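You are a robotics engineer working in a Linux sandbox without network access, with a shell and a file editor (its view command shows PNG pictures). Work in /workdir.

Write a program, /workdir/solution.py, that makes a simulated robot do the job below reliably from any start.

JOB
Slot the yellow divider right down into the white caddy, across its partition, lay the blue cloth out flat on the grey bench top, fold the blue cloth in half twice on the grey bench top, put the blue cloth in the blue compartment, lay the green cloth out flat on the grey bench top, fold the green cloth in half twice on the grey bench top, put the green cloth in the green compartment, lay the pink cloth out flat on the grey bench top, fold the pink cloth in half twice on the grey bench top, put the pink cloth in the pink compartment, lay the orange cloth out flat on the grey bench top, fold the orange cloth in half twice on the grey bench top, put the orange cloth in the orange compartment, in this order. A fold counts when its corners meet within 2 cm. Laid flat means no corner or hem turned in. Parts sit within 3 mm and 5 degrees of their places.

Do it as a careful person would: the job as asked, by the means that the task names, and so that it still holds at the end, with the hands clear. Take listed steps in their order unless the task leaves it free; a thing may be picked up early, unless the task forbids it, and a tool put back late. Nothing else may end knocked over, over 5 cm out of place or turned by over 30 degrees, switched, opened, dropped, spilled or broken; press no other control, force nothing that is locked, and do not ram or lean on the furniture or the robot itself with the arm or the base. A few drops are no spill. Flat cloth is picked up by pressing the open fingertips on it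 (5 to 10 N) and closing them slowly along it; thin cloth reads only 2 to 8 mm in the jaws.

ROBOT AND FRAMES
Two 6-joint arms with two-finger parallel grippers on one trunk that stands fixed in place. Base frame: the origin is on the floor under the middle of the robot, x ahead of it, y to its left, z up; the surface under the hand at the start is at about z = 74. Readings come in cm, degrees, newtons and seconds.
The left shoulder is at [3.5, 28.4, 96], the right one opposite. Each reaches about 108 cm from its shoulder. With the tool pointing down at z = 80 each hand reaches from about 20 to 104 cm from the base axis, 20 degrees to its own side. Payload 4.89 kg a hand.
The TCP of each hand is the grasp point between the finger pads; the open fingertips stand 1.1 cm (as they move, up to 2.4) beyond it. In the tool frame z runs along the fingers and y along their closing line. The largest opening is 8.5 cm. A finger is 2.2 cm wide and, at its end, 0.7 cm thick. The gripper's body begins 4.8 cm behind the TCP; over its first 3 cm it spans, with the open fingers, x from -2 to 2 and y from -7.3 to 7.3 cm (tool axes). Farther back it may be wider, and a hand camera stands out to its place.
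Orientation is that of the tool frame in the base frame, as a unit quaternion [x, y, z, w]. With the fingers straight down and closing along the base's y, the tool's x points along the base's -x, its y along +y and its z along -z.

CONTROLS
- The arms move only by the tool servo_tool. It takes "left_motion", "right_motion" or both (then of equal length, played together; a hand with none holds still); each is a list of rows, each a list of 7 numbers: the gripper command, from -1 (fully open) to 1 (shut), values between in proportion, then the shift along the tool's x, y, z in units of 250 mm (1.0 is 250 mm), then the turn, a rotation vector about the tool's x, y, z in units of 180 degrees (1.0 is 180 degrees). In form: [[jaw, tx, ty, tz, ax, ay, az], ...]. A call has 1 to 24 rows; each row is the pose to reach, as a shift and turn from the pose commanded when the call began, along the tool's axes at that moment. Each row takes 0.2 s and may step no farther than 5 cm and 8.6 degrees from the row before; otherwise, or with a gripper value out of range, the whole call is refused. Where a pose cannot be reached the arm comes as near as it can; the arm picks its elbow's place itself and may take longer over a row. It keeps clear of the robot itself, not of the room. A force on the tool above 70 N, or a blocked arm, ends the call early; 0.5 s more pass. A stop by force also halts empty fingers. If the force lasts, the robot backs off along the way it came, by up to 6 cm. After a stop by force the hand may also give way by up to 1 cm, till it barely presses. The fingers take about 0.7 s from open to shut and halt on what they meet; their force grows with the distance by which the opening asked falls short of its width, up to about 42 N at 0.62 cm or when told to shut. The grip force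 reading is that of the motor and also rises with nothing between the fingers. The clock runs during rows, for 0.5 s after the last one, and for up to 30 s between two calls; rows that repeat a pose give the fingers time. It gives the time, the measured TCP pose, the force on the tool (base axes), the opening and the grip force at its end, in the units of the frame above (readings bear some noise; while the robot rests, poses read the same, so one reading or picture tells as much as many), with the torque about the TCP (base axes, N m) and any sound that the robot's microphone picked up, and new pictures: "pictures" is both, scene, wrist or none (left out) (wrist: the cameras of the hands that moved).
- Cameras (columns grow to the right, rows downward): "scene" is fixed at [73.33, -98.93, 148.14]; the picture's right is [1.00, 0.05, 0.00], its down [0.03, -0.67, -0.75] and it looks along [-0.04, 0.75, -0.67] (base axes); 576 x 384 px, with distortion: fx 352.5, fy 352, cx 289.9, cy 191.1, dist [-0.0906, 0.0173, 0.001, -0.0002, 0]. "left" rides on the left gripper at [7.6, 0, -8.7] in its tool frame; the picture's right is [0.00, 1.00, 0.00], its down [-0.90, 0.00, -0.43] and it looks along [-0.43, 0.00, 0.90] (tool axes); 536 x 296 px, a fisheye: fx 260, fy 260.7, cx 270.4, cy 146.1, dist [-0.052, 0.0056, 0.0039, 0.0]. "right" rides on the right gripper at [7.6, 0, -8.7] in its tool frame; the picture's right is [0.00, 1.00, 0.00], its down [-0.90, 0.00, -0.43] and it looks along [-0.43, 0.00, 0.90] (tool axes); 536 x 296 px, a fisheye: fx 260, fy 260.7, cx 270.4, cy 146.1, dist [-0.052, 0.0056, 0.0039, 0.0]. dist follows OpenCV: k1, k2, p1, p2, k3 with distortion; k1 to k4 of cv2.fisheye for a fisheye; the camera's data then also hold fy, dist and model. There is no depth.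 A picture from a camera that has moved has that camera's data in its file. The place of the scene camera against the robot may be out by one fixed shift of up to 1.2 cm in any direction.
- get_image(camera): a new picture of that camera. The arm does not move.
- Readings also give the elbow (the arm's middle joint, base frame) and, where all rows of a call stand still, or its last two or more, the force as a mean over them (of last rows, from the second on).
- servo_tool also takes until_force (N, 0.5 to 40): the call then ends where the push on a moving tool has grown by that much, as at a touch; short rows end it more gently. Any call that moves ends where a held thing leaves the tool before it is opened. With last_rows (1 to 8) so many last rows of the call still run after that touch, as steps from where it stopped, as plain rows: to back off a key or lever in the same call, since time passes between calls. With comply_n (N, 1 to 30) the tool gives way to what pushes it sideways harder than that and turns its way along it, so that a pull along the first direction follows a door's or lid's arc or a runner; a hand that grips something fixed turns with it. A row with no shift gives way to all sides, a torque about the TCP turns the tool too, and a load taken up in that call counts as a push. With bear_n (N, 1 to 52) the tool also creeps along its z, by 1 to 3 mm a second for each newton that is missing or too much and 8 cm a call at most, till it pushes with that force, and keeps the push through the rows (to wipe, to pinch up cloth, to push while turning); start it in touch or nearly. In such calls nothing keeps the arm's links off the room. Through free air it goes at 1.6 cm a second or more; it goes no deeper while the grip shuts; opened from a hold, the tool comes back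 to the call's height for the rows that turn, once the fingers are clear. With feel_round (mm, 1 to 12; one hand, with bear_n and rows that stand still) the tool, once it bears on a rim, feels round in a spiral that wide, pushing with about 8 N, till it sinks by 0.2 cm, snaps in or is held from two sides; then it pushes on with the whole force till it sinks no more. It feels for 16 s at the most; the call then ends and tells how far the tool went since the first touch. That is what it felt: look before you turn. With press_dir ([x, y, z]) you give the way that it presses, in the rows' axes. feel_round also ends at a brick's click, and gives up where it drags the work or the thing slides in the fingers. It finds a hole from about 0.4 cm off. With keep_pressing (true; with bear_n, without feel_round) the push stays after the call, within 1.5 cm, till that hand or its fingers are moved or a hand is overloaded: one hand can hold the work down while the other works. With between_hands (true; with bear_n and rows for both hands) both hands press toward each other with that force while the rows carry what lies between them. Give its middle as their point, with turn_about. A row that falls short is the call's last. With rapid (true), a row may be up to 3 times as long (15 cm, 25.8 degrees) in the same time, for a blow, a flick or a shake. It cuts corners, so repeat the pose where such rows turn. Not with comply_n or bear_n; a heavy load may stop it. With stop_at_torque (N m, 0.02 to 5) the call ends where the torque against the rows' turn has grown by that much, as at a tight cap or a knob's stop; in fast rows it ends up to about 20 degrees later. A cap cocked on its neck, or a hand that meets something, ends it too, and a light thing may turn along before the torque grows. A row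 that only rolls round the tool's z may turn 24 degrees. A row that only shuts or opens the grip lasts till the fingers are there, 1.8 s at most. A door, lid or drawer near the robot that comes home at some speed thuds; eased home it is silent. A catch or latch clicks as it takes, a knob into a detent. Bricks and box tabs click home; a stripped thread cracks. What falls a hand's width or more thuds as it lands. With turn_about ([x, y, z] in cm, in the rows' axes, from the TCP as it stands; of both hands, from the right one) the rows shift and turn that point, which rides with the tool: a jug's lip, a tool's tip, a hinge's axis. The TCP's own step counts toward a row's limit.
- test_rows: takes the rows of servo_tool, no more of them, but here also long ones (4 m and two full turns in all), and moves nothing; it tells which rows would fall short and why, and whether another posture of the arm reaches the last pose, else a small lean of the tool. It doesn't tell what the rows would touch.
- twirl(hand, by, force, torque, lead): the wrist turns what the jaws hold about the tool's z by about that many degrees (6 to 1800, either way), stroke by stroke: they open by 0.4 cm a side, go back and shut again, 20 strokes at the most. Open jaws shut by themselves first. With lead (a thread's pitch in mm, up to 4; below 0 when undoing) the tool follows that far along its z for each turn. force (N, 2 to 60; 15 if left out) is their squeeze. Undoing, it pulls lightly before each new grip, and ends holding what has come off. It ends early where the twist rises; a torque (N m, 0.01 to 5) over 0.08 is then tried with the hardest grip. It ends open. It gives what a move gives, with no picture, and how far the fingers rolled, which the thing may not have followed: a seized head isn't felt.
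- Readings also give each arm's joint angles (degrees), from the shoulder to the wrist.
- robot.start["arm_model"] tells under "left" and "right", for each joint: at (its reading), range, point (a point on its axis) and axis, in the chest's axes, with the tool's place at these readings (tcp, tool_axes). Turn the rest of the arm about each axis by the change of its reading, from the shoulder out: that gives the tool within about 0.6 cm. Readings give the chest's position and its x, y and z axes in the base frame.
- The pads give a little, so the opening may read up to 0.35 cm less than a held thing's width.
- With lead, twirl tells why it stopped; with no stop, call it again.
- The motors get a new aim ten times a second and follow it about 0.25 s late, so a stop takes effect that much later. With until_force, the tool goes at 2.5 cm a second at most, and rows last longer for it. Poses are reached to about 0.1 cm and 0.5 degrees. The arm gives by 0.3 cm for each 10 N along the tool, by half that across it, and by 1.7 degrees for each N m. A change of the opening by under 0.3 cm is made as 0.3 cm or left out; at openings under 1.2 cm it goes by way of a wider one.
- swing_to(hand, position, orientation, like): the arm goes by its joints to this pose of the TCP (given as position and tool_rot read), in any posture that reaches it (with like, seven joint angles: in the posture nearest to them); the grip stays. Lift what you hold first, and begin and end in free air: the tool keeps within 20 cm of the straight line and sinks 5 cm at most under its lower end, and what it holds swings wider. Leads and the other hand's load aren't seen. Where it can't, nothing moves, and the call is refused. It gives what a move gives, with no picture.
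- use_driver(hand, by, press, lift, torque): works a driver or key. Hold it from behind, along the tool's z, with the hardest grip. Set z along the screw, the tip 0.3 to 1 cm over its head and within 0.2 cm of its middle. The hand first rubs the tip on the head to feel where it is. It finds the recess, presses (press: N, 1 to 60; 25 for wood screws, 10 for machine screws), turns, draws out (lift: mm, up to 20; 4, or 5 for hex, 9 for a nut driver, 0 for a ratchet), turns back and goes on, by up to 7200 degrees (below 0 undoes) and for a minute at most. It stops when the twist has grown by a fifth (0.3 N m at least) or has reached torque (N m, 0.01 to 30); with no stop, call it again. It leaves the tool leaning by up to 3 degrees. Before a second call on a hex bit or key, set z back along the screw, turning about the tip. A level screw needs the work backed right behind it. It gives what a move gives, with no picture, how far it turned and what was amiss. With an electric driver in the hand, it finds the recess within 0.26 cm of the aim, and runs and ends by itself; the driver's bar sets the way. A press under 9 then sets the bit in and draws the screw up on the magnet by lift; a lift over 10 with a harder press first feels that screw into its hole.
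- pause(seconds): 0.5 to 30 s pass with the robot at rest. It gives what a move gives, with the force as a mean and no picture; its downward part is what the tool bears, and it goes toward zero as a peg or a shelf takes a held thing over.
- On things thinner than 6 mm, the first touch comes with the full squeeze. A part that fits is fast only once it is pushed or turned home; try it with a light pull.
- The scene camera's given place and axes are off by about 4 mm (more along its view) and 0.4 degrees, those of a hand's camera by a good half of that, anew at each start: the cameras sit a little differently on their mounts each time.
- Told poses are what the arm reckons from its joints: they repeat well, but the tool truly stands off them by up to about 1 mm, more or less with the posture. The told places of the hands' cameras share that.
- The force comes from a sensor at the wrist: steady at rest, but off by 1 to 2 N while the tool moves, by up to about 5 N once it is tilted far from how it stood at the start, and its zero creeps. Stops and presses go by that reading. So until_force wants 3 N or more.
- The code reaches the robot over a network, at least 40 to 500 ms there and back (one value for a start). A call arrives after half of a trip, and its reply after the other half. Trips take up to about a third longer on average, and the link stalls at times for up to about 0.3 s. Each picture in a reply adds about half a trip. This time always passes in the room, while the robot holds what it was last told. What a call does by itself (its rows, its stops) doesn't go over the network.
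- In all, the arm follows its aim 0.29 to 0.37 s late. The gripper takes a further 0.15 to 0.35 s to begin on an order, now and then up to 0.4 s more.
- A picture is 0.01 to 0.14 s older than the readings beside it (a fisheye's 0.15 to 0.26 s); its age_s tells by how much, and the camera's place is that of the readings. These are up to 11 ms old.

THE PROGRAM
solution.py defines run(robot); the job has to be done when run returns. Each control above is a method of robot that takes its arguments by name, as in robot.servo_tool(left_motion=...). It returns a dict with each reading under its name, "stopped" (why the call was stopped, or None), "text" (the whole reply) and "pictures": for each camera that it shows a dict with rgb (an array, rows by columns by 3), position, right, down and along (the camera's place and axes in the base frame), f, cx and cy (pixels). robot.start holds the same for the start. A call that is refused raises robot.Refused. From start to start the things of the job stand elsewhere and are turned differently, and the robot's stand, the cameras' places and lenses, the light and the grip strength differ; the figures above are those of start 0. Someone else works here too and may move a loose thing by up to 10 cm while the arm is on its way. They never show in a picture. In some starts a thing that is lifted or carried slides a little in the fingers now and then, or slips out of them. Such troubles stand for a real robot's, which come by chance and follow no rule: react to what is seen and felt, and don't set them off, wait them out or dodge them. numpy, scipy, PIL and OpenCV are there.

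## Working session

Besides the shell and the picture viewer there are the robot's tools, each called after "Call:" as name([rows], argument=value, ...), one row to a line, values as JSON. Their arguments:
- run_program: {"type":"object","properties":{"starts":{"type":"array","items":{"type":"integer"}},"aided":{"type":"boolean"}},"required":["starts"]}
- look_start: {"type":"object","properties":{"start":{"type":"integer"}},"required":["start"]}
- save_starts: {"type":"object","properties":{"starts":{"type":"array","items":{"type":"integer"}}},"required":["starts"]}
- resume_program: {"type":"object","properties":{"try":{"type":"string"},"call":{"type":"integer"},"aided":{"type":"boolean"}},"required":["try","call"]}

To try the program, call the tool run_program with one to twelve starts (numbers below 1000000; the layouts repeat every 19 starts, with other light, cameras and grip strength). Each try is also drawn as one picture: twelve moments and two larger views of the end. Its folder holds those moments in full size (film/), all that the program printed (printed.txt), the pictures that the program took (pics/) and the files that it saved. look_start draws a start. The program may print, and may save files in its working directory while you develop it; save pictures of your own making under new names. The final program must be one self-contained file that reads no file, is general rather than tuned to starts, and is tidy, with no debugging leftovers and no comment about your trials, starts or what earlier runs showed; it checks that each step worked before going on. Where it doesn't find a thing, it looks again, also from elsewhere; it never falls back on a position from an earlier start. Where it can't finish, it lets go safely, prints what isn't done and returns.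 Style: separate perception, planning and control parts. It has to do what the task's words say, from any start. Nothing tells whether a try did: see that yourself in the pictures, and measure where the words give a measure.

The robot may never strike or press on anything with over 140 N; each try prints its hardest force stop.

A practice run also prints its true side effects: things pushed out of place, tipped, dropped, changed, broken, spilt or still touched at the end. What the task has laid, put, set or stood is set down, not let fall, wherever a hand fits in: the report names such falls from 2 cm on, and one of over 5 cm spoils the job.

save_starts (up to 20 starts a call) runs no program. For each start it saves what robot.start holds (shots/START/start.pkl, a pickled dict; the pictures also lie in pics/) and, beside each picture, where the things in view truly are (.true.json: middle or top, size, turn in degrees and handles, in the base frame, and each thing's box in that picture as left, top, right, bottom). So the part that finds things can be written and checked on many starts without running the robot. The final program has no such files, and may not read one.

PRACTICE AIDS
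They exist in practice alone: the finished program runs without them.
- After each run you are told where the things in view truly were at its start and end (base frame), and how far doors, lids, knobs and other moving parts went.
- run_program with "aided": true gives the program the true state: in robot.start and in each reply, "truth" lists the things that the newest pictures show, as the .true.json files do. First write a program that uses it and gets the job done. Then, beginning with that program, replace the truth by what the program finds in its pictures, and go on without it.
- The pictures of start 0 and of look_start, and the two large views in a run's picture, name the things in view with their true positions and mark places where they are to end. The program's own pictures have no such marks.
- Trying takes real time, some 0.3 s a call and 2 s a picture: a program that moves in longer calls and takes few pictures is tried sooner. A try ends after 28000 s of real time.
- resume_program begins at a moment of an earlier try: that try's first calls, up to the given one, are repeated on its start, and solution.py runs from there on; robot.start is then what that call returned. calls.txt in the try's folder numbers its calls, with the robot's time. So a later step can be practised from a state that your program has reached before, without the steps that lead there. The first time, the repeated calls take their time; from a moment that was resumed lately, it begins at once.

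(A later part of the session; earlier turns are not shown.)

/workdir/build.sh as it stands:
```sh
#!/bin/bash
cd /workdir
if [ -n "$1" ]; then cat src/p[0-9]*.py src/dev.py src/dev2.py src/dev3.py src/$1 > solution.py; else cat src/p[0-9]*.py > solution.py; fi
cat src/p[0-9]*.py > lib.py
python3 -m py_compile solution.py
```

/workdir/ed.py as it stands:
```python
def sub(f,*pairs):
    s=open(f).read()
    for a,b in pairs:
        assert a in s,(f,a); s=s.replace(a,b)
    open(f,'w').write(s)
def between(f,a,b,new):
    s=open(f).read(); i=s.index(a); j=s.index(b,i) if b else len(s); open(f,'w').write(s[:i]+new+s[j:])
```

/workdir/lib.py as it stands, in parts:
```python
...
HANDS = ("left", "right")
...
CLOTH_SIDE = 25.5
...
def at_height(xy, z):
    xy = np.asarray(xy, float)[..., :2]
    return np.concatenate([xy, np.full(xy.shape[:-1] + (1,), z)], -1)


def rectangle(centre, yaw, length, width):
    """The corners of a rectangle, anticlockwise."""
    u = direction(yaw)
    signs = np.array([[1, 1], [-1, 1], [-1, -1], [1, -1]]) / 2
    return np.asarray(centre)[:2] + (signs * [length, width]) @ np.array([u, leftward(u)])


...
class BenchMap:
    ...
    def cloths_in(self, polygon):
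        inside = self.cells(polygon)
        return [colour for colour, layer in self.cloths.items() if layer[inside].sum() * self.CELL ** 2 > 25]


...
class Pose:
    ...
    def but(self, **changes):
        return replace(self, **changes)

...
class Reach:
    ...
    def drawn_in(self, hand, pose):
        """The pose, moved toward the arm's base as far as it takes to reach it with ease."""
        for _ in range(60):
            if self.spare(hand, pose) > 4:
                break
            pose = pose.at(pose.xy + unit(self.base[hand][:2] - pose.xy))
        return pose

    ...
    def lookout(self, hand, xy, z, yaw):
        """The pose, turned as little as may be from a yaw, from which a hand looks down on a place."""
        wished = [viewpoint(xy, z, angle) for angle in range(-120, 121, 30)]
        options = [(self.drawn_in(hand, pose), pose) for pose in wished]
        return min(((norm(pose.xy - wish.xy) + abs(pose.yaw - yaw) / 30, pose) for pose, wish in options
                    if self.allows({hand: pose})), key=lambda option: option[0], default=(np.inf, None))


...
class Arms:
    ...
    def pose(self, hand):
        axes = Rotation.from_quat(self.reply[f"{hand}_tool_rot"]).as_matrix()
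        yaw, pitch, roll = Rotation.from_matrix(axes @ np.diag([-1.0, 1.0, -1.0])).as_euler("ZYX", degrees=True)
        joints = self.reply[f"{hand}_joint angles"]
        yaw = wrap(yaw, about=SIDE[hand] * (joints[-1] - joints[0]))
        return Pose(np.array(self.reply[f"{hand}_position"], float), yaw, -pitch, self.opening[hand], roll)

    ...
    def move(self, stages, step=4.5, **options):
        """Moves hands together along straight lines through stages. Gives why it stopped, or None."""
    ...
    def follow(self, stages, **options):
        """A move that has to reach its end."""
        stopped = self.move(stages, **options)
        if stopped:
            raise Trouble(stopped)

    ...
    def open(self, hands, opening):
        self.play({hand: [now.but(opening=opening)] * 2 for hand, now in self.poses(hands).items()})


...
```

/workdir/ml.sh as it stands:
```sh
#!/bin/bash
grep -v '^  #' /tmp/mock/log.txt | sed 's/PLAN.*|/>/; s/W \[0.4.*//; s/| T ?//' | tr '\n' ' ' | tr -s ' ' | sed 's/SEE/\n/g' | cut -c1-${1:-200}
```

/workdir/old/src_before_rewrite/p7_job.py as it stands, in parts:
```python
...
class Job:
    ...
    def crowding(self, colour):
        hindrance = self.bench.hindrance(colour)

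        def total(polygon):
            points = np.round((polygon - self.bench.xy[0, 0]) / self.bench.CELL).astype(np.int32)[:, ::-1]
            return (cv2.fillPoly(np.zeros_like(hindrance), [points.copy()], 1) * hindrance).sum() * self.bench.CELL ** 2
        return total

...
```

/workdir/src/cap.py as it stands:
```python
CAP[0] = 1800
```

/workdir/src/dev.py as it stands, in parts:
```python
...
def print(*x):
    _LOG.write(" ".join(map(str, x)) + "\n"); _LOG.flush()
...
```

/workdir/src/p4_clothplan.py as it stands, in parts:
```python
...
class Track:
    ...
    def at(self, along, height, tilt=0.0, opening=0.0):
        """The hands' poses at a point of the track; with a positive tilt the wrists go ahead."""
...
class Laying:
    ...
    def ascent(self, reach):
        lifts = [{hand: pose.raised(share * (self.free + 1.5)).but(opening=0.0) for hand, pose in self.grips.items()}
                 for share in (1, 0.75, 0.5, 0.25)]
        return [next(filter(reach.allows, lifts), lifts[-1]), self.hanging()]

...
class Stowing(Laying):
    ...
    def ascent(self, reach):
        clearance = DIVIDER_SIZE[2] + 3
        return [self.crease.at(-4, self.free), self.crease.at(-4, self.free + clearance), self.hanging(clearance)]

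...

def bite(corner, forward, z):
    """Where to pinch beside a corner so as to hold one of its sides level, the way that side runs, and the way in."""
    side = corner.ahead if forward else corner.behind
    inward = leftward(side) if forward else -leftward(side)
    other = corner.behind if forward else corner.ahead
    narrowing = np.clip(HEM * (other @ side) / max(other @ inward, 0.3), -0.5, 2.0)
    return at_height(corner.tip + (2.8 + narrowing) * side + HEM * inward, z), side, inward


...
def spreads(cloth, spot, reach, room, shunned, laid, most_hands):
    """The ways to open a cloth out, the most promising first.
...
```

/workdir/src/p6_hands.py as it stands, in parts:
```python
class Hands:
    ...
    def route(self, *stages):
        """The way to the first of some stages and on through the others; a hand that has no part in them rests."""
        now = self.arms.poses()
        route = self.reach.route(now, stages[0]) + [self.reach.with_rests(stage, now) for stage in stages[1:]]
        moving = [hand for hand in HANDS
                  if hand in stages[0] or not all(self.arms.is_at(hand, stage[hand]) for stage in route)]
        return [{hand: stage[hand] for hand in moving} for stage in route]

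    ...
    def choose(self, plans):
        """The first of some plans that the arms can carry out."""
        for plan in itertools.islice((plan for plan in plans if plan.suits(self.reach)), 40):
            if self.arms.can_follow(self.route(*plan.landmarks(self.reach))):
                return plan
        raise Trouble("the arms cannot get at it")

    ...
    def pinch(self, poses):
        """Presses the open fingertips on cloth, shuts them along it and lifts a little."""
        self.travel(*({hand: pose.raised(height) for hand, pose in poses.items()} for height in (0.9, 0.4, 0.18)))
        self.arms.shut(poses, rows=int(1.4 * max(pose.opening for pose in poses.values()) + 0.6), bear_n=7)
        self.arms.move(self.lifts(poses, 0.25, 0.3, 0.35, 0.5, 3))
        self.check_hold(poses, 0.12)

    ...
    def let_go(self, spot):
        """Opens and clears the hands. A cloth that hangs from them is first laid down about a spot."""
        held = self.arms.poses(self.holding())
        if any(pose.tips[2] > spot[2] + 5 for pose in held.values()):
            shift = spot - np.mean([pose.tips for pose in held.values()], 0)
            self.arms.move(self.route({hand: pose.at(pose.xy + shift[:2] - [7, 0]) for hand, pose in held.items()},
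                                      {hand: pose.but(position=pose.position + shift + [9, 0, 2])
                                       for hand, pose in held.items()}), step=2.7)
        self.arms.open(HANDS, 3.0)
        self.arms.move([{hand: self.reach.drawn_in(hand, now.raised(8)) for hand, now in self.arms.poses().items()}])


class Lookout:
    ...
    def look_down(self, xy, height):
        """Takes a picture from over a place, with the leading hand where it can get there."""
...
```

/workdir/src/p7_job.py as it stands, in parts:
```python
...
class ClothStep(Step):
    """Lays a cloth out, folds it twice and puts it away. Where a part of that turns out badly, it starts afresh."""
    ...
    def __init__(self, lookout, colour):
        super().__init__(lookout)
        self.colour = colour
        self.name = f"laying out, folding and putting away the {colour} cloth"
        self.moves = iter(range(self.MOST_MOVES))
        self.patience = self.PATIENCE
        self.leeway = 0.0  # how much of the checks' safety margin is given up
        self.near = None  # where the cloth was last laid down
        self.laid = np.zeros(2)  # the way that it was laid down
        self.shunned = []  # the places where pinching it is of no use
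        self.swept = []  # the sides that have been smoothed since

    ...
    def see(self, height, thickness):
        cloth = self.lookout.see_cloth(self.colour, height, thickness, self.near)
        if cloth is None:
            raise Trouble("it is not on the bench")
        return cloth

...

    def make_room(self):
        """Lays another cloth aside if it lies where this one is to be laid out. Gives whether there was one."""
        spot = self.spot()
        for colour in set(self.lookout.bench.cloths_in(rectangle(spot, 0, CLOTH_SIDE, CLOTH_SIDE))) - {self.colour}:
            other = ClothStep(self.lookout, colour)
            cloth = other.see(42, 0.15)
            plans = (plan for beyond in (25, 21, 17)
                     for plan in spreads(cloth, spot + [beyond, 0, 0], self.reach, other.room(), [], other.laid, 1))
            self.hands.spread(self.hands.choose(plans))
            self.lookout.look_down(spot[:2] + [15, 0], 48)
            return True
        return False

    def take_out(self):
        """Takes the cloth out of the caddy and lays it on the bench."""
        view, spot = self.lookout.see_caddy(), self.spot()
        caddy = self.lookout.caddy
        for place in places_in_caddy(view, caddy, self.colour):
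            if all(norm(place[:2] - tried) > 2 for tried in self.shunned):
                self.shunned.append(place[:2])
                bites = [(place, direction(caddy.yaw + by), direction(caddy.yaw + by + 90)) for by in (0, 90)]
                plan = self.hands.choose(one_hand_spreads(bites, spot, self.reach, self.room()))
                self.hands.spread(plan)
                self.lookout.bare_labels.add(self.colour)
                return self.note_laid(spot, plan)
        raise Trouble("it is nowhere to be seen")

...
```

```bash
cd /workdir && cat > /tmp/ed5.py <<'EOF'
from ed import *
between('src/p7_job.py','    def make_room(self):','    def take_out','''    def make_room(self):
        """Lays another cloth aside if it lies where this one is to be laid out. Gives whether there was one."""
        spot = self.spot()
        others = set(self.lookout.bench.cloths_in(rectangle(spot, 0, CLOTH_SIDE, CLOTH_SIDE))) - {self.colour}
        if not others or self.clearings == 0:
            return False
        self.clearings -= 1
        other = ClothStep(self.lookout, min(others))
        cloth, room = other.see(42, 0.15), other.room()
        plan = self.hands.choose(spreads(cloth, spot, self.reach, room, [], other.laid, 1))
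        self.hands.pinch(plan.grips)
        self.arms.follow(plan.ascent(self.reach)[:1], step=4)
        self.hands.let_go(place_aside(spot, room))
        self.lookout.look_down(spot[:2] + [15, 0], 48)
        return True

''')
sub('src/p7_job.py',('''        self.patience = self.PATIENCE
        self.leeway''','''        self.patience = self.PATIENCE
        self.clearings = 3  # how often another cloth may yet be laid aside
        self.leeway'''))
sub('src/p4_clothplan.py',('def bite(corner','''def place_aside(spot, room):
    """A free place behind the work spot."""
    return min((spot + [23, shift, 0] for shift in range(-15, 26, 5)),
               key=lambda place: room.crowding(rectangle(place, 0, 22, 22)))


def bite(corner'''))
between('src/p6_hands.py','            self.arms.move(self.route({hand: pose.at(pose.xy + shift','        self.arms.open(HANDS, 3.0)','''            stages = [{hand: self.reach.drawn_in(hand, pose.but(position=pose.position + by)) for hand, pose in held.items()}
                      for by in (at_height(shift, 0) - [7, 0, 0], shift + [7, 0, 2])]
            self.arms.move(self.route(*stages), step=2.7)
''')
EOF
PYTHONPATH=. python3 /tmp/ed5.py; ./build.sh cap.py;  for s in 13 4 9; do python3 mock.py $s bad; grep -v '^  #' /tmp/mock/log.txt | grep -i "another go\|giving\|done\|error" | sort | uniq -c; done; ./ml.sh 150 | tail -32
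```

```text
clock 1579.1
      1 Giving up: the green cloth went wrong time after time.
      1 Not done: laying out, folding and putting away the green cloth; laying out, folding and putting away the pink cloth; laying out, folding and putting away the orange cloth.
      1 The blue cloth needs another go: the corners of the first fold don't meet.
      7 The green cloth needs another go: it would not lie flat.
clock 847.9
      1 The green cloth needs another go: the corners of the second fold don't meet.
      1 The job is done.
clock 735.1
      1 The green cloth needs another go: the corners of the first fold don't meet.
      1 The job is done.
VAR SLOT -0.4 59.3 FELT (array([ 54. , -37. , 77.07]), 0.0) 
 38 blue 0.15 | t90 0.32 > 2 way180 SPAN 23 
 49 blue 0.15 | t117 u-0.71 > 2 way-60 t35 
 59 blue 0.4 | t139 [25.1 12.6 25.1 12.6] d0.2 E-0.91 > 2 way180 
 69 blue 0.7 | t161 [12.4 12.5 12.4 12.5] d0.2 E-0.69 st0.6 > 1 way-180 L1.00 
 82 blue 1.0 | E-1.21 
 84 green 0.15 | t190 0.32 > 2 way0 SPAN 23 
 96 green 0.15 | t223 0.5 > 2 way180 t25 d4 SPAN 25 
 107 green 0.15 | t253 u1.82 > sw138/3.5 > sw180/2.6 > sw-128/3.5 
 121 green 0.15 | t288 u1.82 > sw138/3.5 > sw180/2.6 > sw-128/3.5 
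 135 green 0.15 | t323 u-0.70 > 2 way-60 t35 
 145 green 0.4 | t345 [25.1 15.6 25.1 15.5] d0.2 E2.06 The green cloth needs another go: the corners of the first fold don't meet. 
 149 green 0.15 | t350 0.61 > 2 way0 t25 SPAN 27 
 160 green 0.15 | t379 u1.84 > sw-42/3.5 > sw-0/2.6 > sw52/3.5 
 174 green 0.15 | t415 u-0.30 > 2 way135 t20 
 184 green 0.4 | t439 [25.1 12.6 25.1 12.6] d0.2 E-0.85 > 2 way-180 
 195 green 0.7 | t463 [12.4 12.4 12.5 12.4] d0.2 E-0.71 st0.4 > 1 way-180 L1.00 
 208 green 1.0 | E-1.05 
 210 pink 0.15 | t492 0.4 > 2 way0 SPAN 24 
 221 pink 0.15 | t520 u1.82 > sw-42/3.5 > sw-24/2.6 > sw42/3.5 
 235 pink 0.15 | t552 u-0.76 > 2 way-120 t35 
 245 pink 0.4 | t574 [25.1 12.6 25.1 12.6] d0.2 E-0.90 > 2 way180 
 255 pink 0.7 | t596 [12.4 12.5 12.5 12.5] d0.2 E-0.69 st0.4 > 1 way-180 L1.00 
 268 pink 1.0 | E-1.21 
 270 orange 0.15 | t626 0.32 > 2 way0 SPAN 23 
 281 orange 0.15 | t656 u-0.74 > 2 way120 t35 
 292 orange 0.4 | t680 [25.2 12.6 25.2 12.6] d0.2 E-0.89 > 2 way180 
 302 orange 0.7 | t702 [12.4 12.5 12.4 12.5] d0.2 E-0.69 st0.2 > 1 way-180 L1.00 
 316 orange 1.0 | E-1.21 The job is done. 
```

```bash
cd /workdir && echo "CAP[0] = 2000" > src/cap.py && ./build.sh cap.py
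```

```text
(no output)
```

Call:
run_program(starts=[152,155,158,159,169,170], aided=true)

```text
start 152: the program ran to its end; ended at 1025 s after 407 calls; force stops 1, the hardest at 103 N; side effects: none; picture: runs/022_start152/film.png
truly, at the start (base frame, cm): yellow divider middle [64.0, -21.0, 77.2], turned -90.0 degrees; blue cloth middle [54.8, 20.2, 75.8], its own corners [[59.8, 21.9, 74.1], [52.1, 24.3, 74.1], [45.1, 11.2, 74.3], [65.0, 14.9, 74.1]], 36% lying open; grey bench top top [70.0, -12.7, 74.0], turned -90.0 degrees; blue compartment top [55.6, -33.6, 74.4], turned -90.0 degrees; green cloth middle [74.4, 30.7, 75.7], its own corners [[78.0, 31.1, 74.1], [74.8, 24.8, 74.1], [80.7, 28.3, 77.3], [77.4, 41.4, 74.1]], 24% lying open; green compartment top [55.6, -50.4, 74.4], turned -90.0 degrees; pink cloth middle [86.8, 13.5, 75.4], its own corners [[82.6, 21.9, 74.1], [83.2, 12.2, 74.1], [92.4, 2.2, 74.1], [97.4, 11.3, 74.5]], 29% lying open; pink compartment top [72.4, -33.6, 74.4], turned -90.0 degrees; orange cloth middle [86.2, -12.5, 75.5], its own corners [[84.2, -3.5, 74.1], [90.4, -11.4, 74.1], [91.0, -22.7, 74.5], [74.4, -9.6, 74.1]], 38% lying open; orange compartment top [72.4, -50.4, 74.4], turned -90.0 degrees; white cloth caddy middle [64.0, -42.0, 76.0], turned -90.0 degrees; divider stand middle [64.0, -21.0, 75.1], turned -90.0 degrees
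truly, at the end (base frame, cm): yellow divider middle [65.2, -42.4, 77.0], turned -90.0 degrees; blue cloth middle [61.1, 5.6, 74.3], its own corners [[67.9, -8.0, 74.1], [51.9, -4.4, 76.4], [53.9, 19.1, 75.5], [70.4, 17.5, 74.1]], 79% lying open; grey bench top top [70.0, -12.7, 74.0], turned -90.0 degrees; blue compartment top [56.9, -34.0, 74.4], turned -90.0 degrees; green cloth middle [74.4, 30.7, 75.7], its own corners [[78.0, 31.1, 74.1], [74.8, 24.8, 74.1], [80.7, 28.3, 77.3], [77.4, 41.4, 74.1]], 24% lying open; green compartment top [56.8, -50.8, 74.4], turned -90.0 degrees; pink cloth middle [86.8, 13.5, 75.3], its own corners [[82.6, 21.9, 74.1], [83.2, 12.2, 74.1], [92.4, 2.2, 74.1], [97.4, 11.3, 74.5]], 29% lying open; pink compartment top [73.7, -34.1, 74.4], turned -90.0 degrees; orange cloth middle [86.2, -12.5, 75.5], its own corners [[84.2, -3.5, 74.1], [90.4, -11.4, 74.1], [91.0, -22.7, 74.5], [74.5, -9.6, 74.1]], 38% lying open; orange compartment top [73.6, -50.9, 74.4], turned -90.0 degrees

start 155: the program ran to its end; ended at 835 s after 340 calls; force stops 0; side effects: none; picture: runs/022_start155/film.png
truly, at the start (base frame, cm): yellow divider middle [49.0, -21.0, 77.2], turned -90.0 degrees; blue cloth middle [39.7, 20.2, 75.8], its own corners [[44.8, 21.9, 74.1], [37.1, 24.3, 74.1], [30.1, 11.2, 74.3], [50.0, 14.9, 74.1]], 36% lying open; grey bench top top [55.0, -12.7, 74.0], turned -90.0 degrees; blue compartment top [40.6, -33.6, 74.4], turned -90.0 degrees; green cloth middle [60.5, 28.4, 75.6], its own corners [[64.4, 20.8, 74.1], [68.2, 32.6, 75.7], [51.0, 37.6, 74.1], [49.9, 19.9, 76.7]], 46% lying open; green compartment top [40.6, -50.4, 74.4], turned -90.0 degrees; pink cloth middle [67.0, 11.4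, 75.5], its own corners [[63.3, 19.5, 74.1], [63.6, 12.1, 74.1], [72.3, -0.1, 74.1], [75.3, 4.7, 74.8]], 24% lying open; pink compartment top [57.4, -33.6, 74.4], turned -90.0 degrees; orange cloth middle [71.2, -12.5, 75.5], its own corners [[69.2, -3.4, 74.1], [75.4, -11.4, 74.1], [76.0, -22.7, 74.5], [59.4, -9.6, 74.1]], 38% lying open; orange compartment top [57.4, -50.4, 74.4], turned -90.0 degrees; white cloth caddy middle [49.0, -42.0, 76.0], turned -90.0 degrees; divider stand middle [49.0, -21.0, 75.1], turned -90.0 degrees
truly, at the end (base frame, cm): yellow divider middle [49.0, -42.0, 77.0], turned -90.0 degrees; blue cloth middle [48.3, -1.8, 74.5], its own corners [[55.6, 11.0, 74.9], [55.9, -6.0, 76.8], [37.5, -10.2, 74.9], [38.7, 6.0, 75.9]], 70% lying open; grey bench top top [55.0, -12.7, 74.0], turned -90.0 degrees; blue compartment top [40.7, -33.7, 74.4], turned -90.0 degrees; green cloth middle [60.5, 28.3, 75.5], its own corners [[64.4, 20.8, 74.1], [68.2, 32.6, 75.7], [50.9, 37.7, 74.1], [49.5, 18.6, 74.4]], 50% lying open; green compartment top [40.7, -50.5, 74.4], turned -90.0 degrees; pink cloth middle [67.0, 11.3, 75.3], its own corners [[63.3, 19.5, 74.1], [63.7, 12.1, 74.1], [72.3, -0.1, 74.1], [75.0, 4.0, 74.7]], 24% lying open; pink compartment top [57.5, -33.6, 74.4], turned -90.0 degrees; orange cloth middle [71.2, -12.5, 75.5], its own corners [[69.2, -3.3, 74.1], [75.4, -11.4, 74.1], [76.0, -22.7, 74.5], [59.3, -9.8, 74.1]], 38% lying open; orange compartment top [57.5, -50.4, 74.4], turned -90.0 degrees

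start 158: the program ran to its end; ended at 1077 s after 501 calls; force stops 0; side effects: cloth blue on the floor; picture: runs/022_start158/film.png
truly, at the start (base frame, cm): yellow divider middle [64.0, -11.0, 77.2], turned -90.0 degrees; blue cloth middle [54.8, 30.2, 75.8], its own corners [[59.8, 31.9, 74.1], [52.1, 34.3, 74.1], [45.1, 21.2, 74.3], [65.0, 24.9, 74.1]], 36% lying open; grey bench top top [70.0, -2.7, 74.0], turned -90.0 degrees; blue compartment top [55.6, -23.6, 74.4], turned -90.0 degrees; green cloth middle [74.6, 41.8, 75.8], its own corners [[77.4, 41.0, 74.1], [74.8, 34.7, 75.9], [80.1, 39.5, 77.0], [76.5, 53.4, 74.1]], 23% lying open; green compartment top [55.6, -40.4, 74.4], turned -90.0 degrees; pink cloth middle [87.3, 23.2, 75.5], its own corners [[83.5, 29.7, 74.1], [82.3, 21.4, 74.1], [92.1, 11.0, 74.1], [97.1, 23.5, 74.5]], 30% lying open; pink compartment top [72.4, -23.6, 74.4], turned -90.0 degrees; orange cloth middle [86.2, -2.5, 75.5], its own corners [[84.2, 6.5, 74.1], [90.4, -1.4, 74.1], [91.0, -12.7, 74.5], [74.4, 0.4, 74.1]], 38% lying open; orange compartment top [72.4, -40.4, 74.4], turned -90.0 degrees; divider stand middle [64.0, -11.0, 75.1], turned -90.0 degrees; white cloth caddy middle [64.0, -32.0, 76.0], turned -90.0 degrees
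truly, at the end (base frame, cm): yellow divider middle [65.2, -32.8, 77.0], turned -89.0 degrees; blue cloth middle [42.8, -4.1, 1.1], its own corners [[45.5, 7.7, 0.1], [47.2, 2.2, 1.2], [49.6, -16.0, 0.4], [40.8, -11.0, 0.1]], 40% lying open; grey bench top top [70.0, -2.7, 74.0], turned -90.0 degrees; blue compartment top [56.7, -24.7, 74.4], turned -88.0 degrees; green cloth middle [74.6, 41.8, 75.8], its own corners [[77.4, 41.0, 74.1], [74.8, 34.7, 75.9], [80.1, 39.5, 77.0], [76.5, 53.4, 74.1]], 23% lying open; green compartment top [57.2, -41.4, 74.4], turned -88.0 degrees; pink cloth middle [87.4, 23.2, 75.5], its own corners [[83.5, 29.7, 74.1], [82.2, 21.4, 74.1], [92.1, 11.0, 74.1], [97.1, 23.5, 74.5]], 30% lying open; pink compartment top [73.5, -24.2, 74.4], turned -88.0 degrees; orange cloth middle [86.4, -2.6, 75.5], its own corners [[84.2, 6.5, 74.1], [90.4, -1.4, 74.1], [91.0, -12.7, 74.5], [80.3, -3.3, 74.6]], 36% lying open; orange compartment top [74.0, -41.0, 74.4], turned -88.0 degrees; white cloth caddy middle [65.3, -32.8, 76.0], turned -88.0 degrees

start 159: the program ran to its end; ended at 974 s after 414 calls; force stops 0; side effects: cloth blue is still touched; picture: runs/022_start159/film.png
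truly, at the start (base frame, cm): yellow divider middle [69.0, -21.0, 77.2], turned -90.0 degrees; blue cloth middle [59.8, 20.2, 75.8], its own corners [[64.8, 21.9, 74.1], [57.1, 24.3, 74.1], [50.1, 11.2, 74.3], [70.0, 14.9, 74.1]], 36% lying open; grey bench top top [75.0, -12.7, 74.0], turned -90.0 degrees; blue compartment top [60.6, -33.6, 74.4], turned -90.0 degrees; green cloth middle [78.9, 31.6, 75.9], its own corners [[82.5, 31.7, 74.1], [79.4, 25.6, 77.6], [84.2, 27.3, 76.5], [82.5, 41.9, 74.1]], 23% lying open; green compartment top [60.6, -50.4, 74.4], turned -90.0 degrees; pink cloth middle [89.5, 9.6, 75.3], its own corners [[85.5, 15.8, 74.3], [85.7, 7.3, 74.1], [94.9, -1.4, 74.1], [100.4, 7.4, 74.3]], 29% lying open; pink compartment top [77.4, -33.6, 74.4], turned -90.0 degrees; orange cloth middle [91.2, -12.5, 75.5], its own corners [[89.2, -3.5, 74.1], [95.4, -11.4, 74.1], [96.0, -22.7, 74.5], [79.4, -9.6, 74.1]], 38% lying open; orange compartment top [77.4, -50.4, 74.4], turned -90.0 degrees; white cloth caddy middle [69.0, -42.0, 76.0], turned -90.0 degrees; divider stand middle [69.0, -21.0, 75.1], turned -90.0 degrees
truly, at the end (base frame, cm): yellow divider middle [68.9, -41.9, 77.0], turned -90.0 degrees; blue cloth middle [62.8, -0.4, 74.2], its own corners [[52.2, 13.6, 74.1], [48.9, -10.9, 74.2], [73.3, -14.1, 74.1], [76.4, 10.7, 74.3]], 93% lying open; grey bench top top [75.0, -12.7, 74.0], turned -90.0 degrees; blue compartment top [60.5, -33.6, 74.4], turned -90.0 degrees; green cloth middle [78.9, 31.6, 75.9], its own corners [[82.5, 31.7, 74.1], [79.4, 25.6, 77.6], [84.2, 27.3, 76.5], [82.5, 41.9, 74.1]], 23% lying open; green compartment top [60.5, -50.4, 74.4], turned -90.0 degrees; pink cloth middle [89.5, 9.6, 75.3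], its own corners [[85.5, 15.8, 74.3], [85.7, 7.3, 74.1], [94.9, -1.4, 74.1], [100.4, 7.4, 74.3]], 30% lying open; pink compartment top [77.3, -33.6, 74.4], turned -90.0 degrees; orange cloth middle [91.2, -12.5, 75.5], its own corners [[89.2, -3.5, 74.1], [95.4, -11.4, 74.1], [96.0, -22.7, 74.5], [79.5, -9.5, 74.1]], 38% lying open; orange compartment top [77.3, -50.4, 74.4], turned -90.0 degrees; divider stand middle [69.0, -21.0, 75.1], turned -90.0 degrees; white cloth caddy middle [68.9, -42.0, 76.0], turned -90.0 degrees

start 169: the program ran to its end; ended at 938 s after 362 calls; force stops 0; side effects: cloth blue is still touched; picture: runs/022_start169/film.png
truly, at the start (base frame, cm): yellow divider middle [54.0, -26.0, 77.2], turned -90.0 degrees; blue cloth middle [44.7, 15.2, 75.8], its own corners [[49.8, 16.9, 74.1], [42.1, 19.3, 74.1], [35.1, 6.2, 74.3], [55.0, 9.9, 74.1]], 36% lying open; grey bench top top [60.0, -17.7, 74.0], turned -90.0 degrees; blue compartment top [45.6, -38.6, 74.4], turned -90.0 degrees; green cloth middle [70.9, 23.4, 75.6], its own corners [[75.9, 22.5, 74.1], [68.7, 16.3, 74.1], [75.5, 20.4, 76.1], [79.1, 30.3, 74.1]], 25% lying open; green compartment top [45.6, -55.4, 74.4], turned -90.0 degrees; pink cloth middle [74.9, 4.0, 75.2], its own corners [[70.5, 10.0, 74.2], [66.8, 4.4, 74.1], [80.3, -7.5, 74.3], [82.1, -4.0, 74.2]], 28% lying open; pink compartment top [62.4, -38.6, 74.4], turned -90.0 degrees; orange cloth middle [76.2, -17.5, 75.5], its own corners [[74.2, -8.4, 74.1], [80.4, -16.4, 74.1], [81.0, -27.7, 74.5], [64.4, -14.6, 74.1]], 38% lying open; orange compartment top [62.4, -55.4, 74.4], turned -90.0 degrees; divider stand middle [54.0, -26.0, 75.1], turned -90.0 degrees; white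 cloth caddy middle [54.0, -47.0, 76.0], turned -90.0 degrees
truly, at the end (base frame, cm): yellow divider middle [53.9, -46.9, 77.0], turned -90.0 degrees; blue cloth middle [57.8, 4.6, 74.1], its own corners [[46.8, 16.7, 74.1], [43.7, -8.4, 74.8], [68.9, -8.0, 74.4], [71.6, 17.3, 74.1]], 91% lying open; grey bench top top [60.0, -17.7, 74.0], turned -90.0 degrees; blue compartment top [45.5, -38.6, 74.4], turned -90.0 degrees; green cloth middle [72.1, 24.9, 75.6], its own corners [[77.3, 24.5, 74.1], [73.1, 18.5, 74.1], [77.4, 24.1, 76.1], [78.4, 32.5, 74.1]], 24% lying open; green compartment top [45.6, -55.4, 74.4], turned -90.0 degrees; pink cloth middle [76.3, 4.3, 75.1], its own corners [[72.0, 12.5, 74.8], [69.7, 4.6, 74.3], [80.1, -7.8, 74.3], [82.3, -4.8, 74.2]], 29% lying open; pink compartment top [62.3, -38.5, 74.4], turned -90.0 degrees; orange cloth middle [76.2, -17.5, 75.5], its own corners [[74.2, -8.4, 74.1], [80.4, -16.4, 74.1], [81.0, -27.7, 74.5], [64.4, -14.5, 74.1]], 38% lying open; orange compartment top [62.4, -55.3, 74.4], turned -90.0 degrees; divider stand middle [54.0, -26.0, 75.1], turned -90.0 degrees; white cloth caddy middle [53.9, -47.0, 76.0], turned -90.0 degrees

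start 170: the program ran to its end; ended at 1254 s after 599 calls; force stops 1, the hardest at 77 N; side effects: cloth blue on the floor; picture: runs/022_start170/film.png
truly, at the start (base frame, cm): yellow divider middle [69.0, -31.0, 77.2], turned -90.0 degrees; blue cloth middle [59.8, 10.2, 75.8], its own corners [[64.8, 11.9, 74.1], [57.1, 14.4, 74.1], [50.1, 1.2, 74.3], [70.0, 4.9, 74.1]], 36% lying open; grey bench top top [75.0, -22.7, 74.0], turned -90.0 degrees; blue compartment top [60.6, -43.6, 74.4], turned -90.0 degrees; green cloth middle [78.9, 21.3, 75.7], its own corners [[82.6, 21.0, 74.1], [79.7, 14.3, 74.1], [84.7, 22.3, 79.0], [82.0, 32.5, 74.1]], 26% lying open; green compartment top [60.6, -60.4, 74.4], turned -90.0 degrees; pink cloth middle [90.8, 3.2, 75.5], its own corners [[84.7, 9.0, 74.5], [80.3, 3.9, 74.1], [98.4, -5.8, 74.1], [101.1, 4.2, 74.3]], 35% lying open; pink compartment top [77.4, -43.6, 74.4], turned -90.0 degrees; orange cloth middle [91.2, -22.5, 75.5], its own corners [[89.2, -13.4, 74.1], [95.4, -21.4, 74.1], [96.0, -32.7, 74.5], [79.5, -19.6, 74.1]], 38% lying open; orange compartment top [77.4, -60.4, 74.4], turned -90.0 degrees; divider stand middle [69.0, -31.0, 75.1], turned -90.0 degrees; white cloth caddy middle [69.0, -52.0, 76.0], turned -90.0 degrees
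truly, at the end (base frame, cm): yellow divider middle [69.0, -51.9, 77.0], turned -90.0 degrees; blue cloth middle [41.4, 90.5, 1.4], its own corners [[39.6, 78.8, 0.5], [45.2, 80.8, 0.1], [51.7, 88.3, 0.1], [34.2, 100.6, 0.5]], 33% lying open; grey bench top top [75.0, -22.7, 74.0], turned -90.0 degrees; blue compartment top [60.5, -43.5, 74.4], turned -90.0 degrees; green cloth middle [78.9, 21.3, 75.7], its own corners [[82.6, 21.0, 74.1], [79.7, 14.3, 74.1], [84.7, 22.3, 79.0], [82.0, 32.5, 74.1]], 26% lying open; green compartment top [60.6, -60.3, 74.4], turned -90.0 degrees; pink cloth middle [90.7, 3.3, 75.4], its own corners [[84.7, 9.0, 74.5], [79.4, 5.1, 74.1], [98.4, -5.8, 74.1], [101.1, 4.2, 74.3]], 35% lying open; pink compartment top [77.3, -43.5, 74.4], turned -90.0 degrees; orange cloth middle [91.2, -22.5, 75.5], its own corners [[89.2, -13.4, 74.1], [95.4, -21.4, 74.1], [96.0, -32.7, 74.5], [79.5, -19.5, 74.1]], 38% lying open; orange compartment top [77.4, -60.3, 74.4], turned -90.0 degrees; white cloth caddy middle [69.0, -51.9, 76.0], turned -90.0 degrees; divider stand middle [69.0, -30.9, 75.1], turned -90.0 degrees
```

```bash
cd /workdir && python3 sheet.py 022_start152 9 | sed 's/The blue cloth needs another go/!/g' | cut -c1-230
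```

```text
== 022_start152
VAR SLOT 1.35 111.3 FELT (array([64.74 -42.3 78.8 ]) 6.39) TRUE yellow divider [64.6 -42.0 78.8] -90.0 6 
VAR SLOT 1.58 215.4 FELT (array([65.55 -42.44 78.79]) 6.43) TRUE yellow divider [65.1 -42.2 78.8] -91.0 6 The divider needs another go: stopped in row 5 (right hand): the held thing left the tool; the commanded pose is now the mea
VAR SLOT 0.03 296.6 FELT (array([65.27 -42.61 76.95]) 0.07) TRUE yellow divider [65.2 -42.4 77.0] -90.0 0 
116 blue 0.15 | t326 0.36 > 2 way180 W [0.2 0.2] SPAN 19 
129 blue 0.15 | t364 u2.12 | T [25.5 20.4 24.0 21.0 32.8 31.7] [0.2 0.1 1.2 1.4] 0.89 top1.6 > sw135/3.6 > sw165/2.8 > sw-140/3.3 
144 blue 0.15 | t397 0.53 > 2 way180 d4 W [0.23 0.23] SPAN 20 
157 blue 0.15 | t432 u3.80 | T [24.1 18.9 23.3 18.2 32.8 27.2] [1.1 1.5 0.1 0.1] 0.88 top1.5 > sw135/3.2 > sw166/2.5 > sw-139/4.3 
172 blue 0.15 | t468 0.5 > 2 way180 d4 W [0.23 0.32] SPAN 13 
183 blue 0.15 | t501 0.65 > 2 way0 t25 W [0.29 0.35] SPAN 14 
194 blue 0.15 | t536 0.58 > 2 way180 d4 W [0.35 0.32] SPAN 16 
205 blue 0.15 | t566 0.69 > 2 way180 d4 W [0.2 0.23] SPAN 18 
216 blue 0.15 | t596 u2.68 | T [19.8 22.8 23.2 23.4 32.7 30.2] [1.9 1.6 0.4 1.4] 0.89 top1.9 > sw137/2.8 > sw167/2.8 > sw-138/3.8 
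230 blue 0.15 | t627 u2.75 | T [23.4 22.5 24.5 24.4 35.9 30.9] [0.5 1.3 0.4 0.2] 0.89 top1.3 > sw142/2.4 > sw-164/1.9 > sw-136/1.0 
244 blue 0.15 | t656 u2.97 | T [23.4 22.6 24.6 23.8 35.7 30.8] [0.7 1.2 0.3 0.1] 0.9 top1.5 > sw-46/2.6 > sw-1/0.7 > sw40/2.1 
259 blue 0.15 | t688 u1.18 | T [24.8 24.1 23.9 25.1 36.1 33.1] [0.5 1.4 0.2 0.1] 0.92 top1.4 > 2 way180 d4 W [0.23 0.23] SPAN 20 
272 blue 0.15 | t719 u2.42 | T [22.2 23.3 20.9 25.1 33.3 31.4] [0.1 2.9 1.8 1. ] 0.88 top2.9 > sw136/3.5 > sw165/2.8 > sw-141/3.9 
287 blue 0.15 | t755 u1.32 | T [23.0 23.1 24.7 25.0 33.6 34.1] [0.1 0.1 0.8 1. ] 0.9 top1.1 > sw138/1.7 > sw168/1.8 > sw-141/1.5 !: stopped in row 11 (left hand): the force on the tool passed its limit at 103 N (the readings are f
301 blue 0.15 | t780 u1.64 | T [24.2 23.3 24.1 25.1 36.3 31.9] [0.1 0.1 0.7 1. ] 0.92 top1.2 > sw-135/2.3 > sw-90/1.0 > sw-47/0.9 
317 blue 0.15 | t813 u1.96 | T [23.6 23.9 24.7 22.8 35.4 31.7] [0.1 0.1 0.7 1. ] 0.87 top1.8 > 2 way180 d4 W [0.23 0.23] SPAN 20 
328 blue 0.15 | t843 u2.15 | T [19.8 24.2 22.3 23.7 33.1 30.5] [1.6 1. 0.1 2.2] 0.9 top2.2 > sw138/3.7 > sw168/2.9 > sw-137/3.7 
342 blue 0.15 | t875 u1.97 | T [23.3 24.0 24.8 24.3 36.2 31.9] [0.5 1. 0.1 0.1] 0.89 top1.1 > sw-42/2.4 > sw-20/1.2 > sw45/1.9 
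358 blue 0.15 | t905 u1.41 | T [24.9 24.2 23.9 25.2 36.4 33.0] [0.5 1.3 0.1 0.1] 0.91 top1.3 > sw136/2.4 > sw-168/1.0 > sw-138/1.2 
372 blue 0.15 | t934 u1.56 | T [23.7 24.3 25.2 24.6 36.2 32.8] [0.7 1.3 0.1 0.1] 0.91 top1.3 > 2 way180 d4 W [0.23 0.23] SPAN 20 
383 blue 0.15 | t964 0.77 > 2 way180 d4 W [0.29 0.32] SPAN 20 
394 blue 0.15 | t993 0.76 > 2 way180 d4 W [0.23 0.29] SPAN 20 
407 blue 0.15 | t1025 0.78 
VAR STOP 
```

View /workdir/v/a.png

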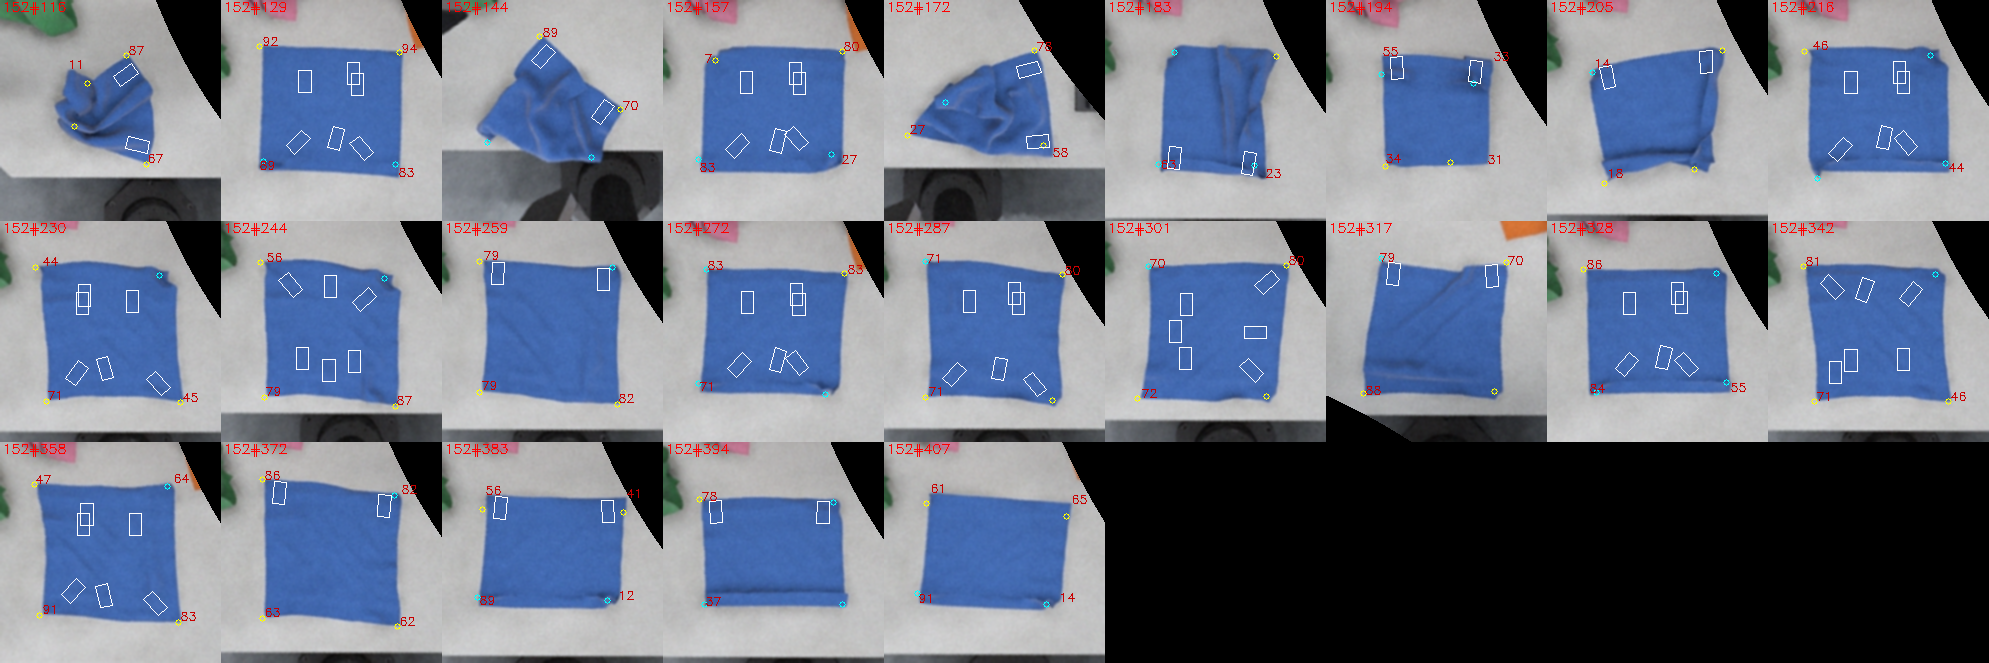

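```bash
cd /workdir && lg(){ awk -v a=$2 -v b=$3 '{n=substr($1,2)+0} /^  #/ && n>=a && n<=b && $2!="test"' runs/$1/log.txt | sed 's/ [0-9]*s t=/ /; s/[a-z_]*>//g; s/ g[0-9.]*//g; s/, / /g' | cut -c1-${4:-170}; }; lg 022_start152 130 143; echo; lg 022_start152 294 299; for s in 158 170; do echo == $s; grep -v '^  #' runs/022_start$s/log.txt | grep -v "^PLAN\|^W \|^SPAN" | awk '!s[$0]++' | cut -c1-110 | tail -7; done; grep -h "SLOT" runs/022_*/log.txt | tr '\n' ' '
```

```text
  #131 367.8 follow | l [57.76 11.28 76.6] F[-0.8 -0.2 0.9] w1.39 | r [68.37 0.64 76.61] F[0.2 0.0 -0.7] w1.39
  #132 368.9 smooth | r [68.41 0.64 76.51] F[-1.17 -0.52 8.83] w1.39
  #133 374.3 smooth | l [49.17 19.86 76.58] F[14.8 -15.5 1.5] w1.77
  #135 376.1 follow | l [53.63 12.02 82.74] F[-0.3 -0.2 0.1] w1.33 | r [69.52 0.49 82.9] F[-0.1 0.3 -0.7] w1.36  ['stopped in row 5 (right hand): the held thing left the 
  #136 378.2 follow | l [58.36 4.39 76.58] F[-0.4 -0.1 0.8] w1.33 | r [70.21 0.87 76.72] F[0.0 0.2 -0.2] w1.36
  #137 379.4 smooth | r [70.21 0.86 76.54] F[-2.24 -0.47 6.76] w1.36
  #138 383.3 smooth | l [47.65 7.14 76.4] F[0.8 -1.1 3.7] w1.36
  #140 387.5 follow | l [68.76 10.11 76.46] F[-0.8 -0.3 0.6] w1.33 | r [56.6 -0.23 76.4] F[-1.8 -0.9 8.4] w1.36
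  #141 388.6 smooth | l [68.75 10.14 76.4] F[-3.17 0.69 9.69] w1.33
  #142 392.9 smooth | r [47.43 -8.02 76.39] F[1.8 1.5 2.3] w1.36
  #143 396.8 look_from | l [45.91 50.1 103.27] F[-1.3 0.39 0.24] w8.53 | r [59.01 10.55 111.42] F[0.28 0.27 0.2] w8.53

  #294 767.8 smooth | r [67.57 0.31 76.62] F[-1.52 -0.29 10.19] w1.36
  #295 771.3 smooth | l [44.87 5.46 76.57] F[0.8 -1.0 1.6] w1.45
  #297 774.0 follow | l [63.2 8.82 83.29] F[-3.7 -0.5 0.6] w1.39 | r [61.15 -1.28 83.19] F[1.0 0.0 0.5] w1.36  ['stops so far: 1 the hardest at 103 N' 'stopped in row 11 
  #298 775.7 open | l [63.31 8.84 83.04] F[-1.67 3.09 -0.49] w2.99 | r [65.14 -0.54 83.07] F[0.54 -2.49 -0.27] w2.96  ['stops so far: 1 the hardest at 103 N']
  #299 776.8 let_go | l [63.35 8.78 91.03] F[-1.9 4.0 0.3] w2.99 | r [65.16 -0.53 91.07] F[0.5 -4.1 -0.6] w2.96  ['stops so far: 1 the hardest at 103 N']
== 158
SEE 352 blue 0.15 | t838 0.69
SEE 363 blue 0.15 | t864 u3.04 | T [25.5 20.4 23.7 18.0 32.8 29.5] [0.1 0.1 1.  0.3] 0.88 top1.4
VAR NOCLOTH
The blue cloth needs another go: no hand can look there.
The blue cloth needs another go: it would not lie flat.
Giving up: the blue cloth went wrong time after time.
Not done: laying out, folding and putting away the blue cloth; laying out, folding and putting away the green 
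== 170
SEE 545 blue 0.15 | t1159 0.05
SEE 555 blue 0.15 | t1179 0.05
SEE 565 blue 0.15 | t1199 0.06
SEE 575 blue 0.15 | t1219 0.05
The blue cloth needs another go: it would not lie flat.
Giving up: the blue cloth went wrong time after time.
Not done: laying out, folding and putting away the blue cloth; laying out, folding and putting away the green 
VAR SLOT 1.35 111.3 VAR SLOT 1.58 215.4 VAR SLOT 0.03 296.6 VAR SLOT 0.18 108.4 VAR SLOT 1.99 108.2 VAR SLOT 0.33 159.7 VAR SLOT 0.07 59.2 VAR SLOT 0.16 65.3 VAR SLOT 0.09 162.4 
```

```bash
cd /workdir && python3 sheet.py '022_start1[567][5890]' 12 0.15,0.4,0.7,1.0 q && python3 -c "
import cv2; im=cv2.imread('v/a.png'); print(im.shape); cv2.imwrite('v/a.png',cv2.resize(im,None,fx=.7,fy=.7,interpolation=cv2.INTER_AREA))"; grep -h -A1 "^SEE.* \(0.4\|0.7\|1.0\) |" runs/022_*/log.txt | cut -c1-170
```

```text
(2873, 2652, 3)
```

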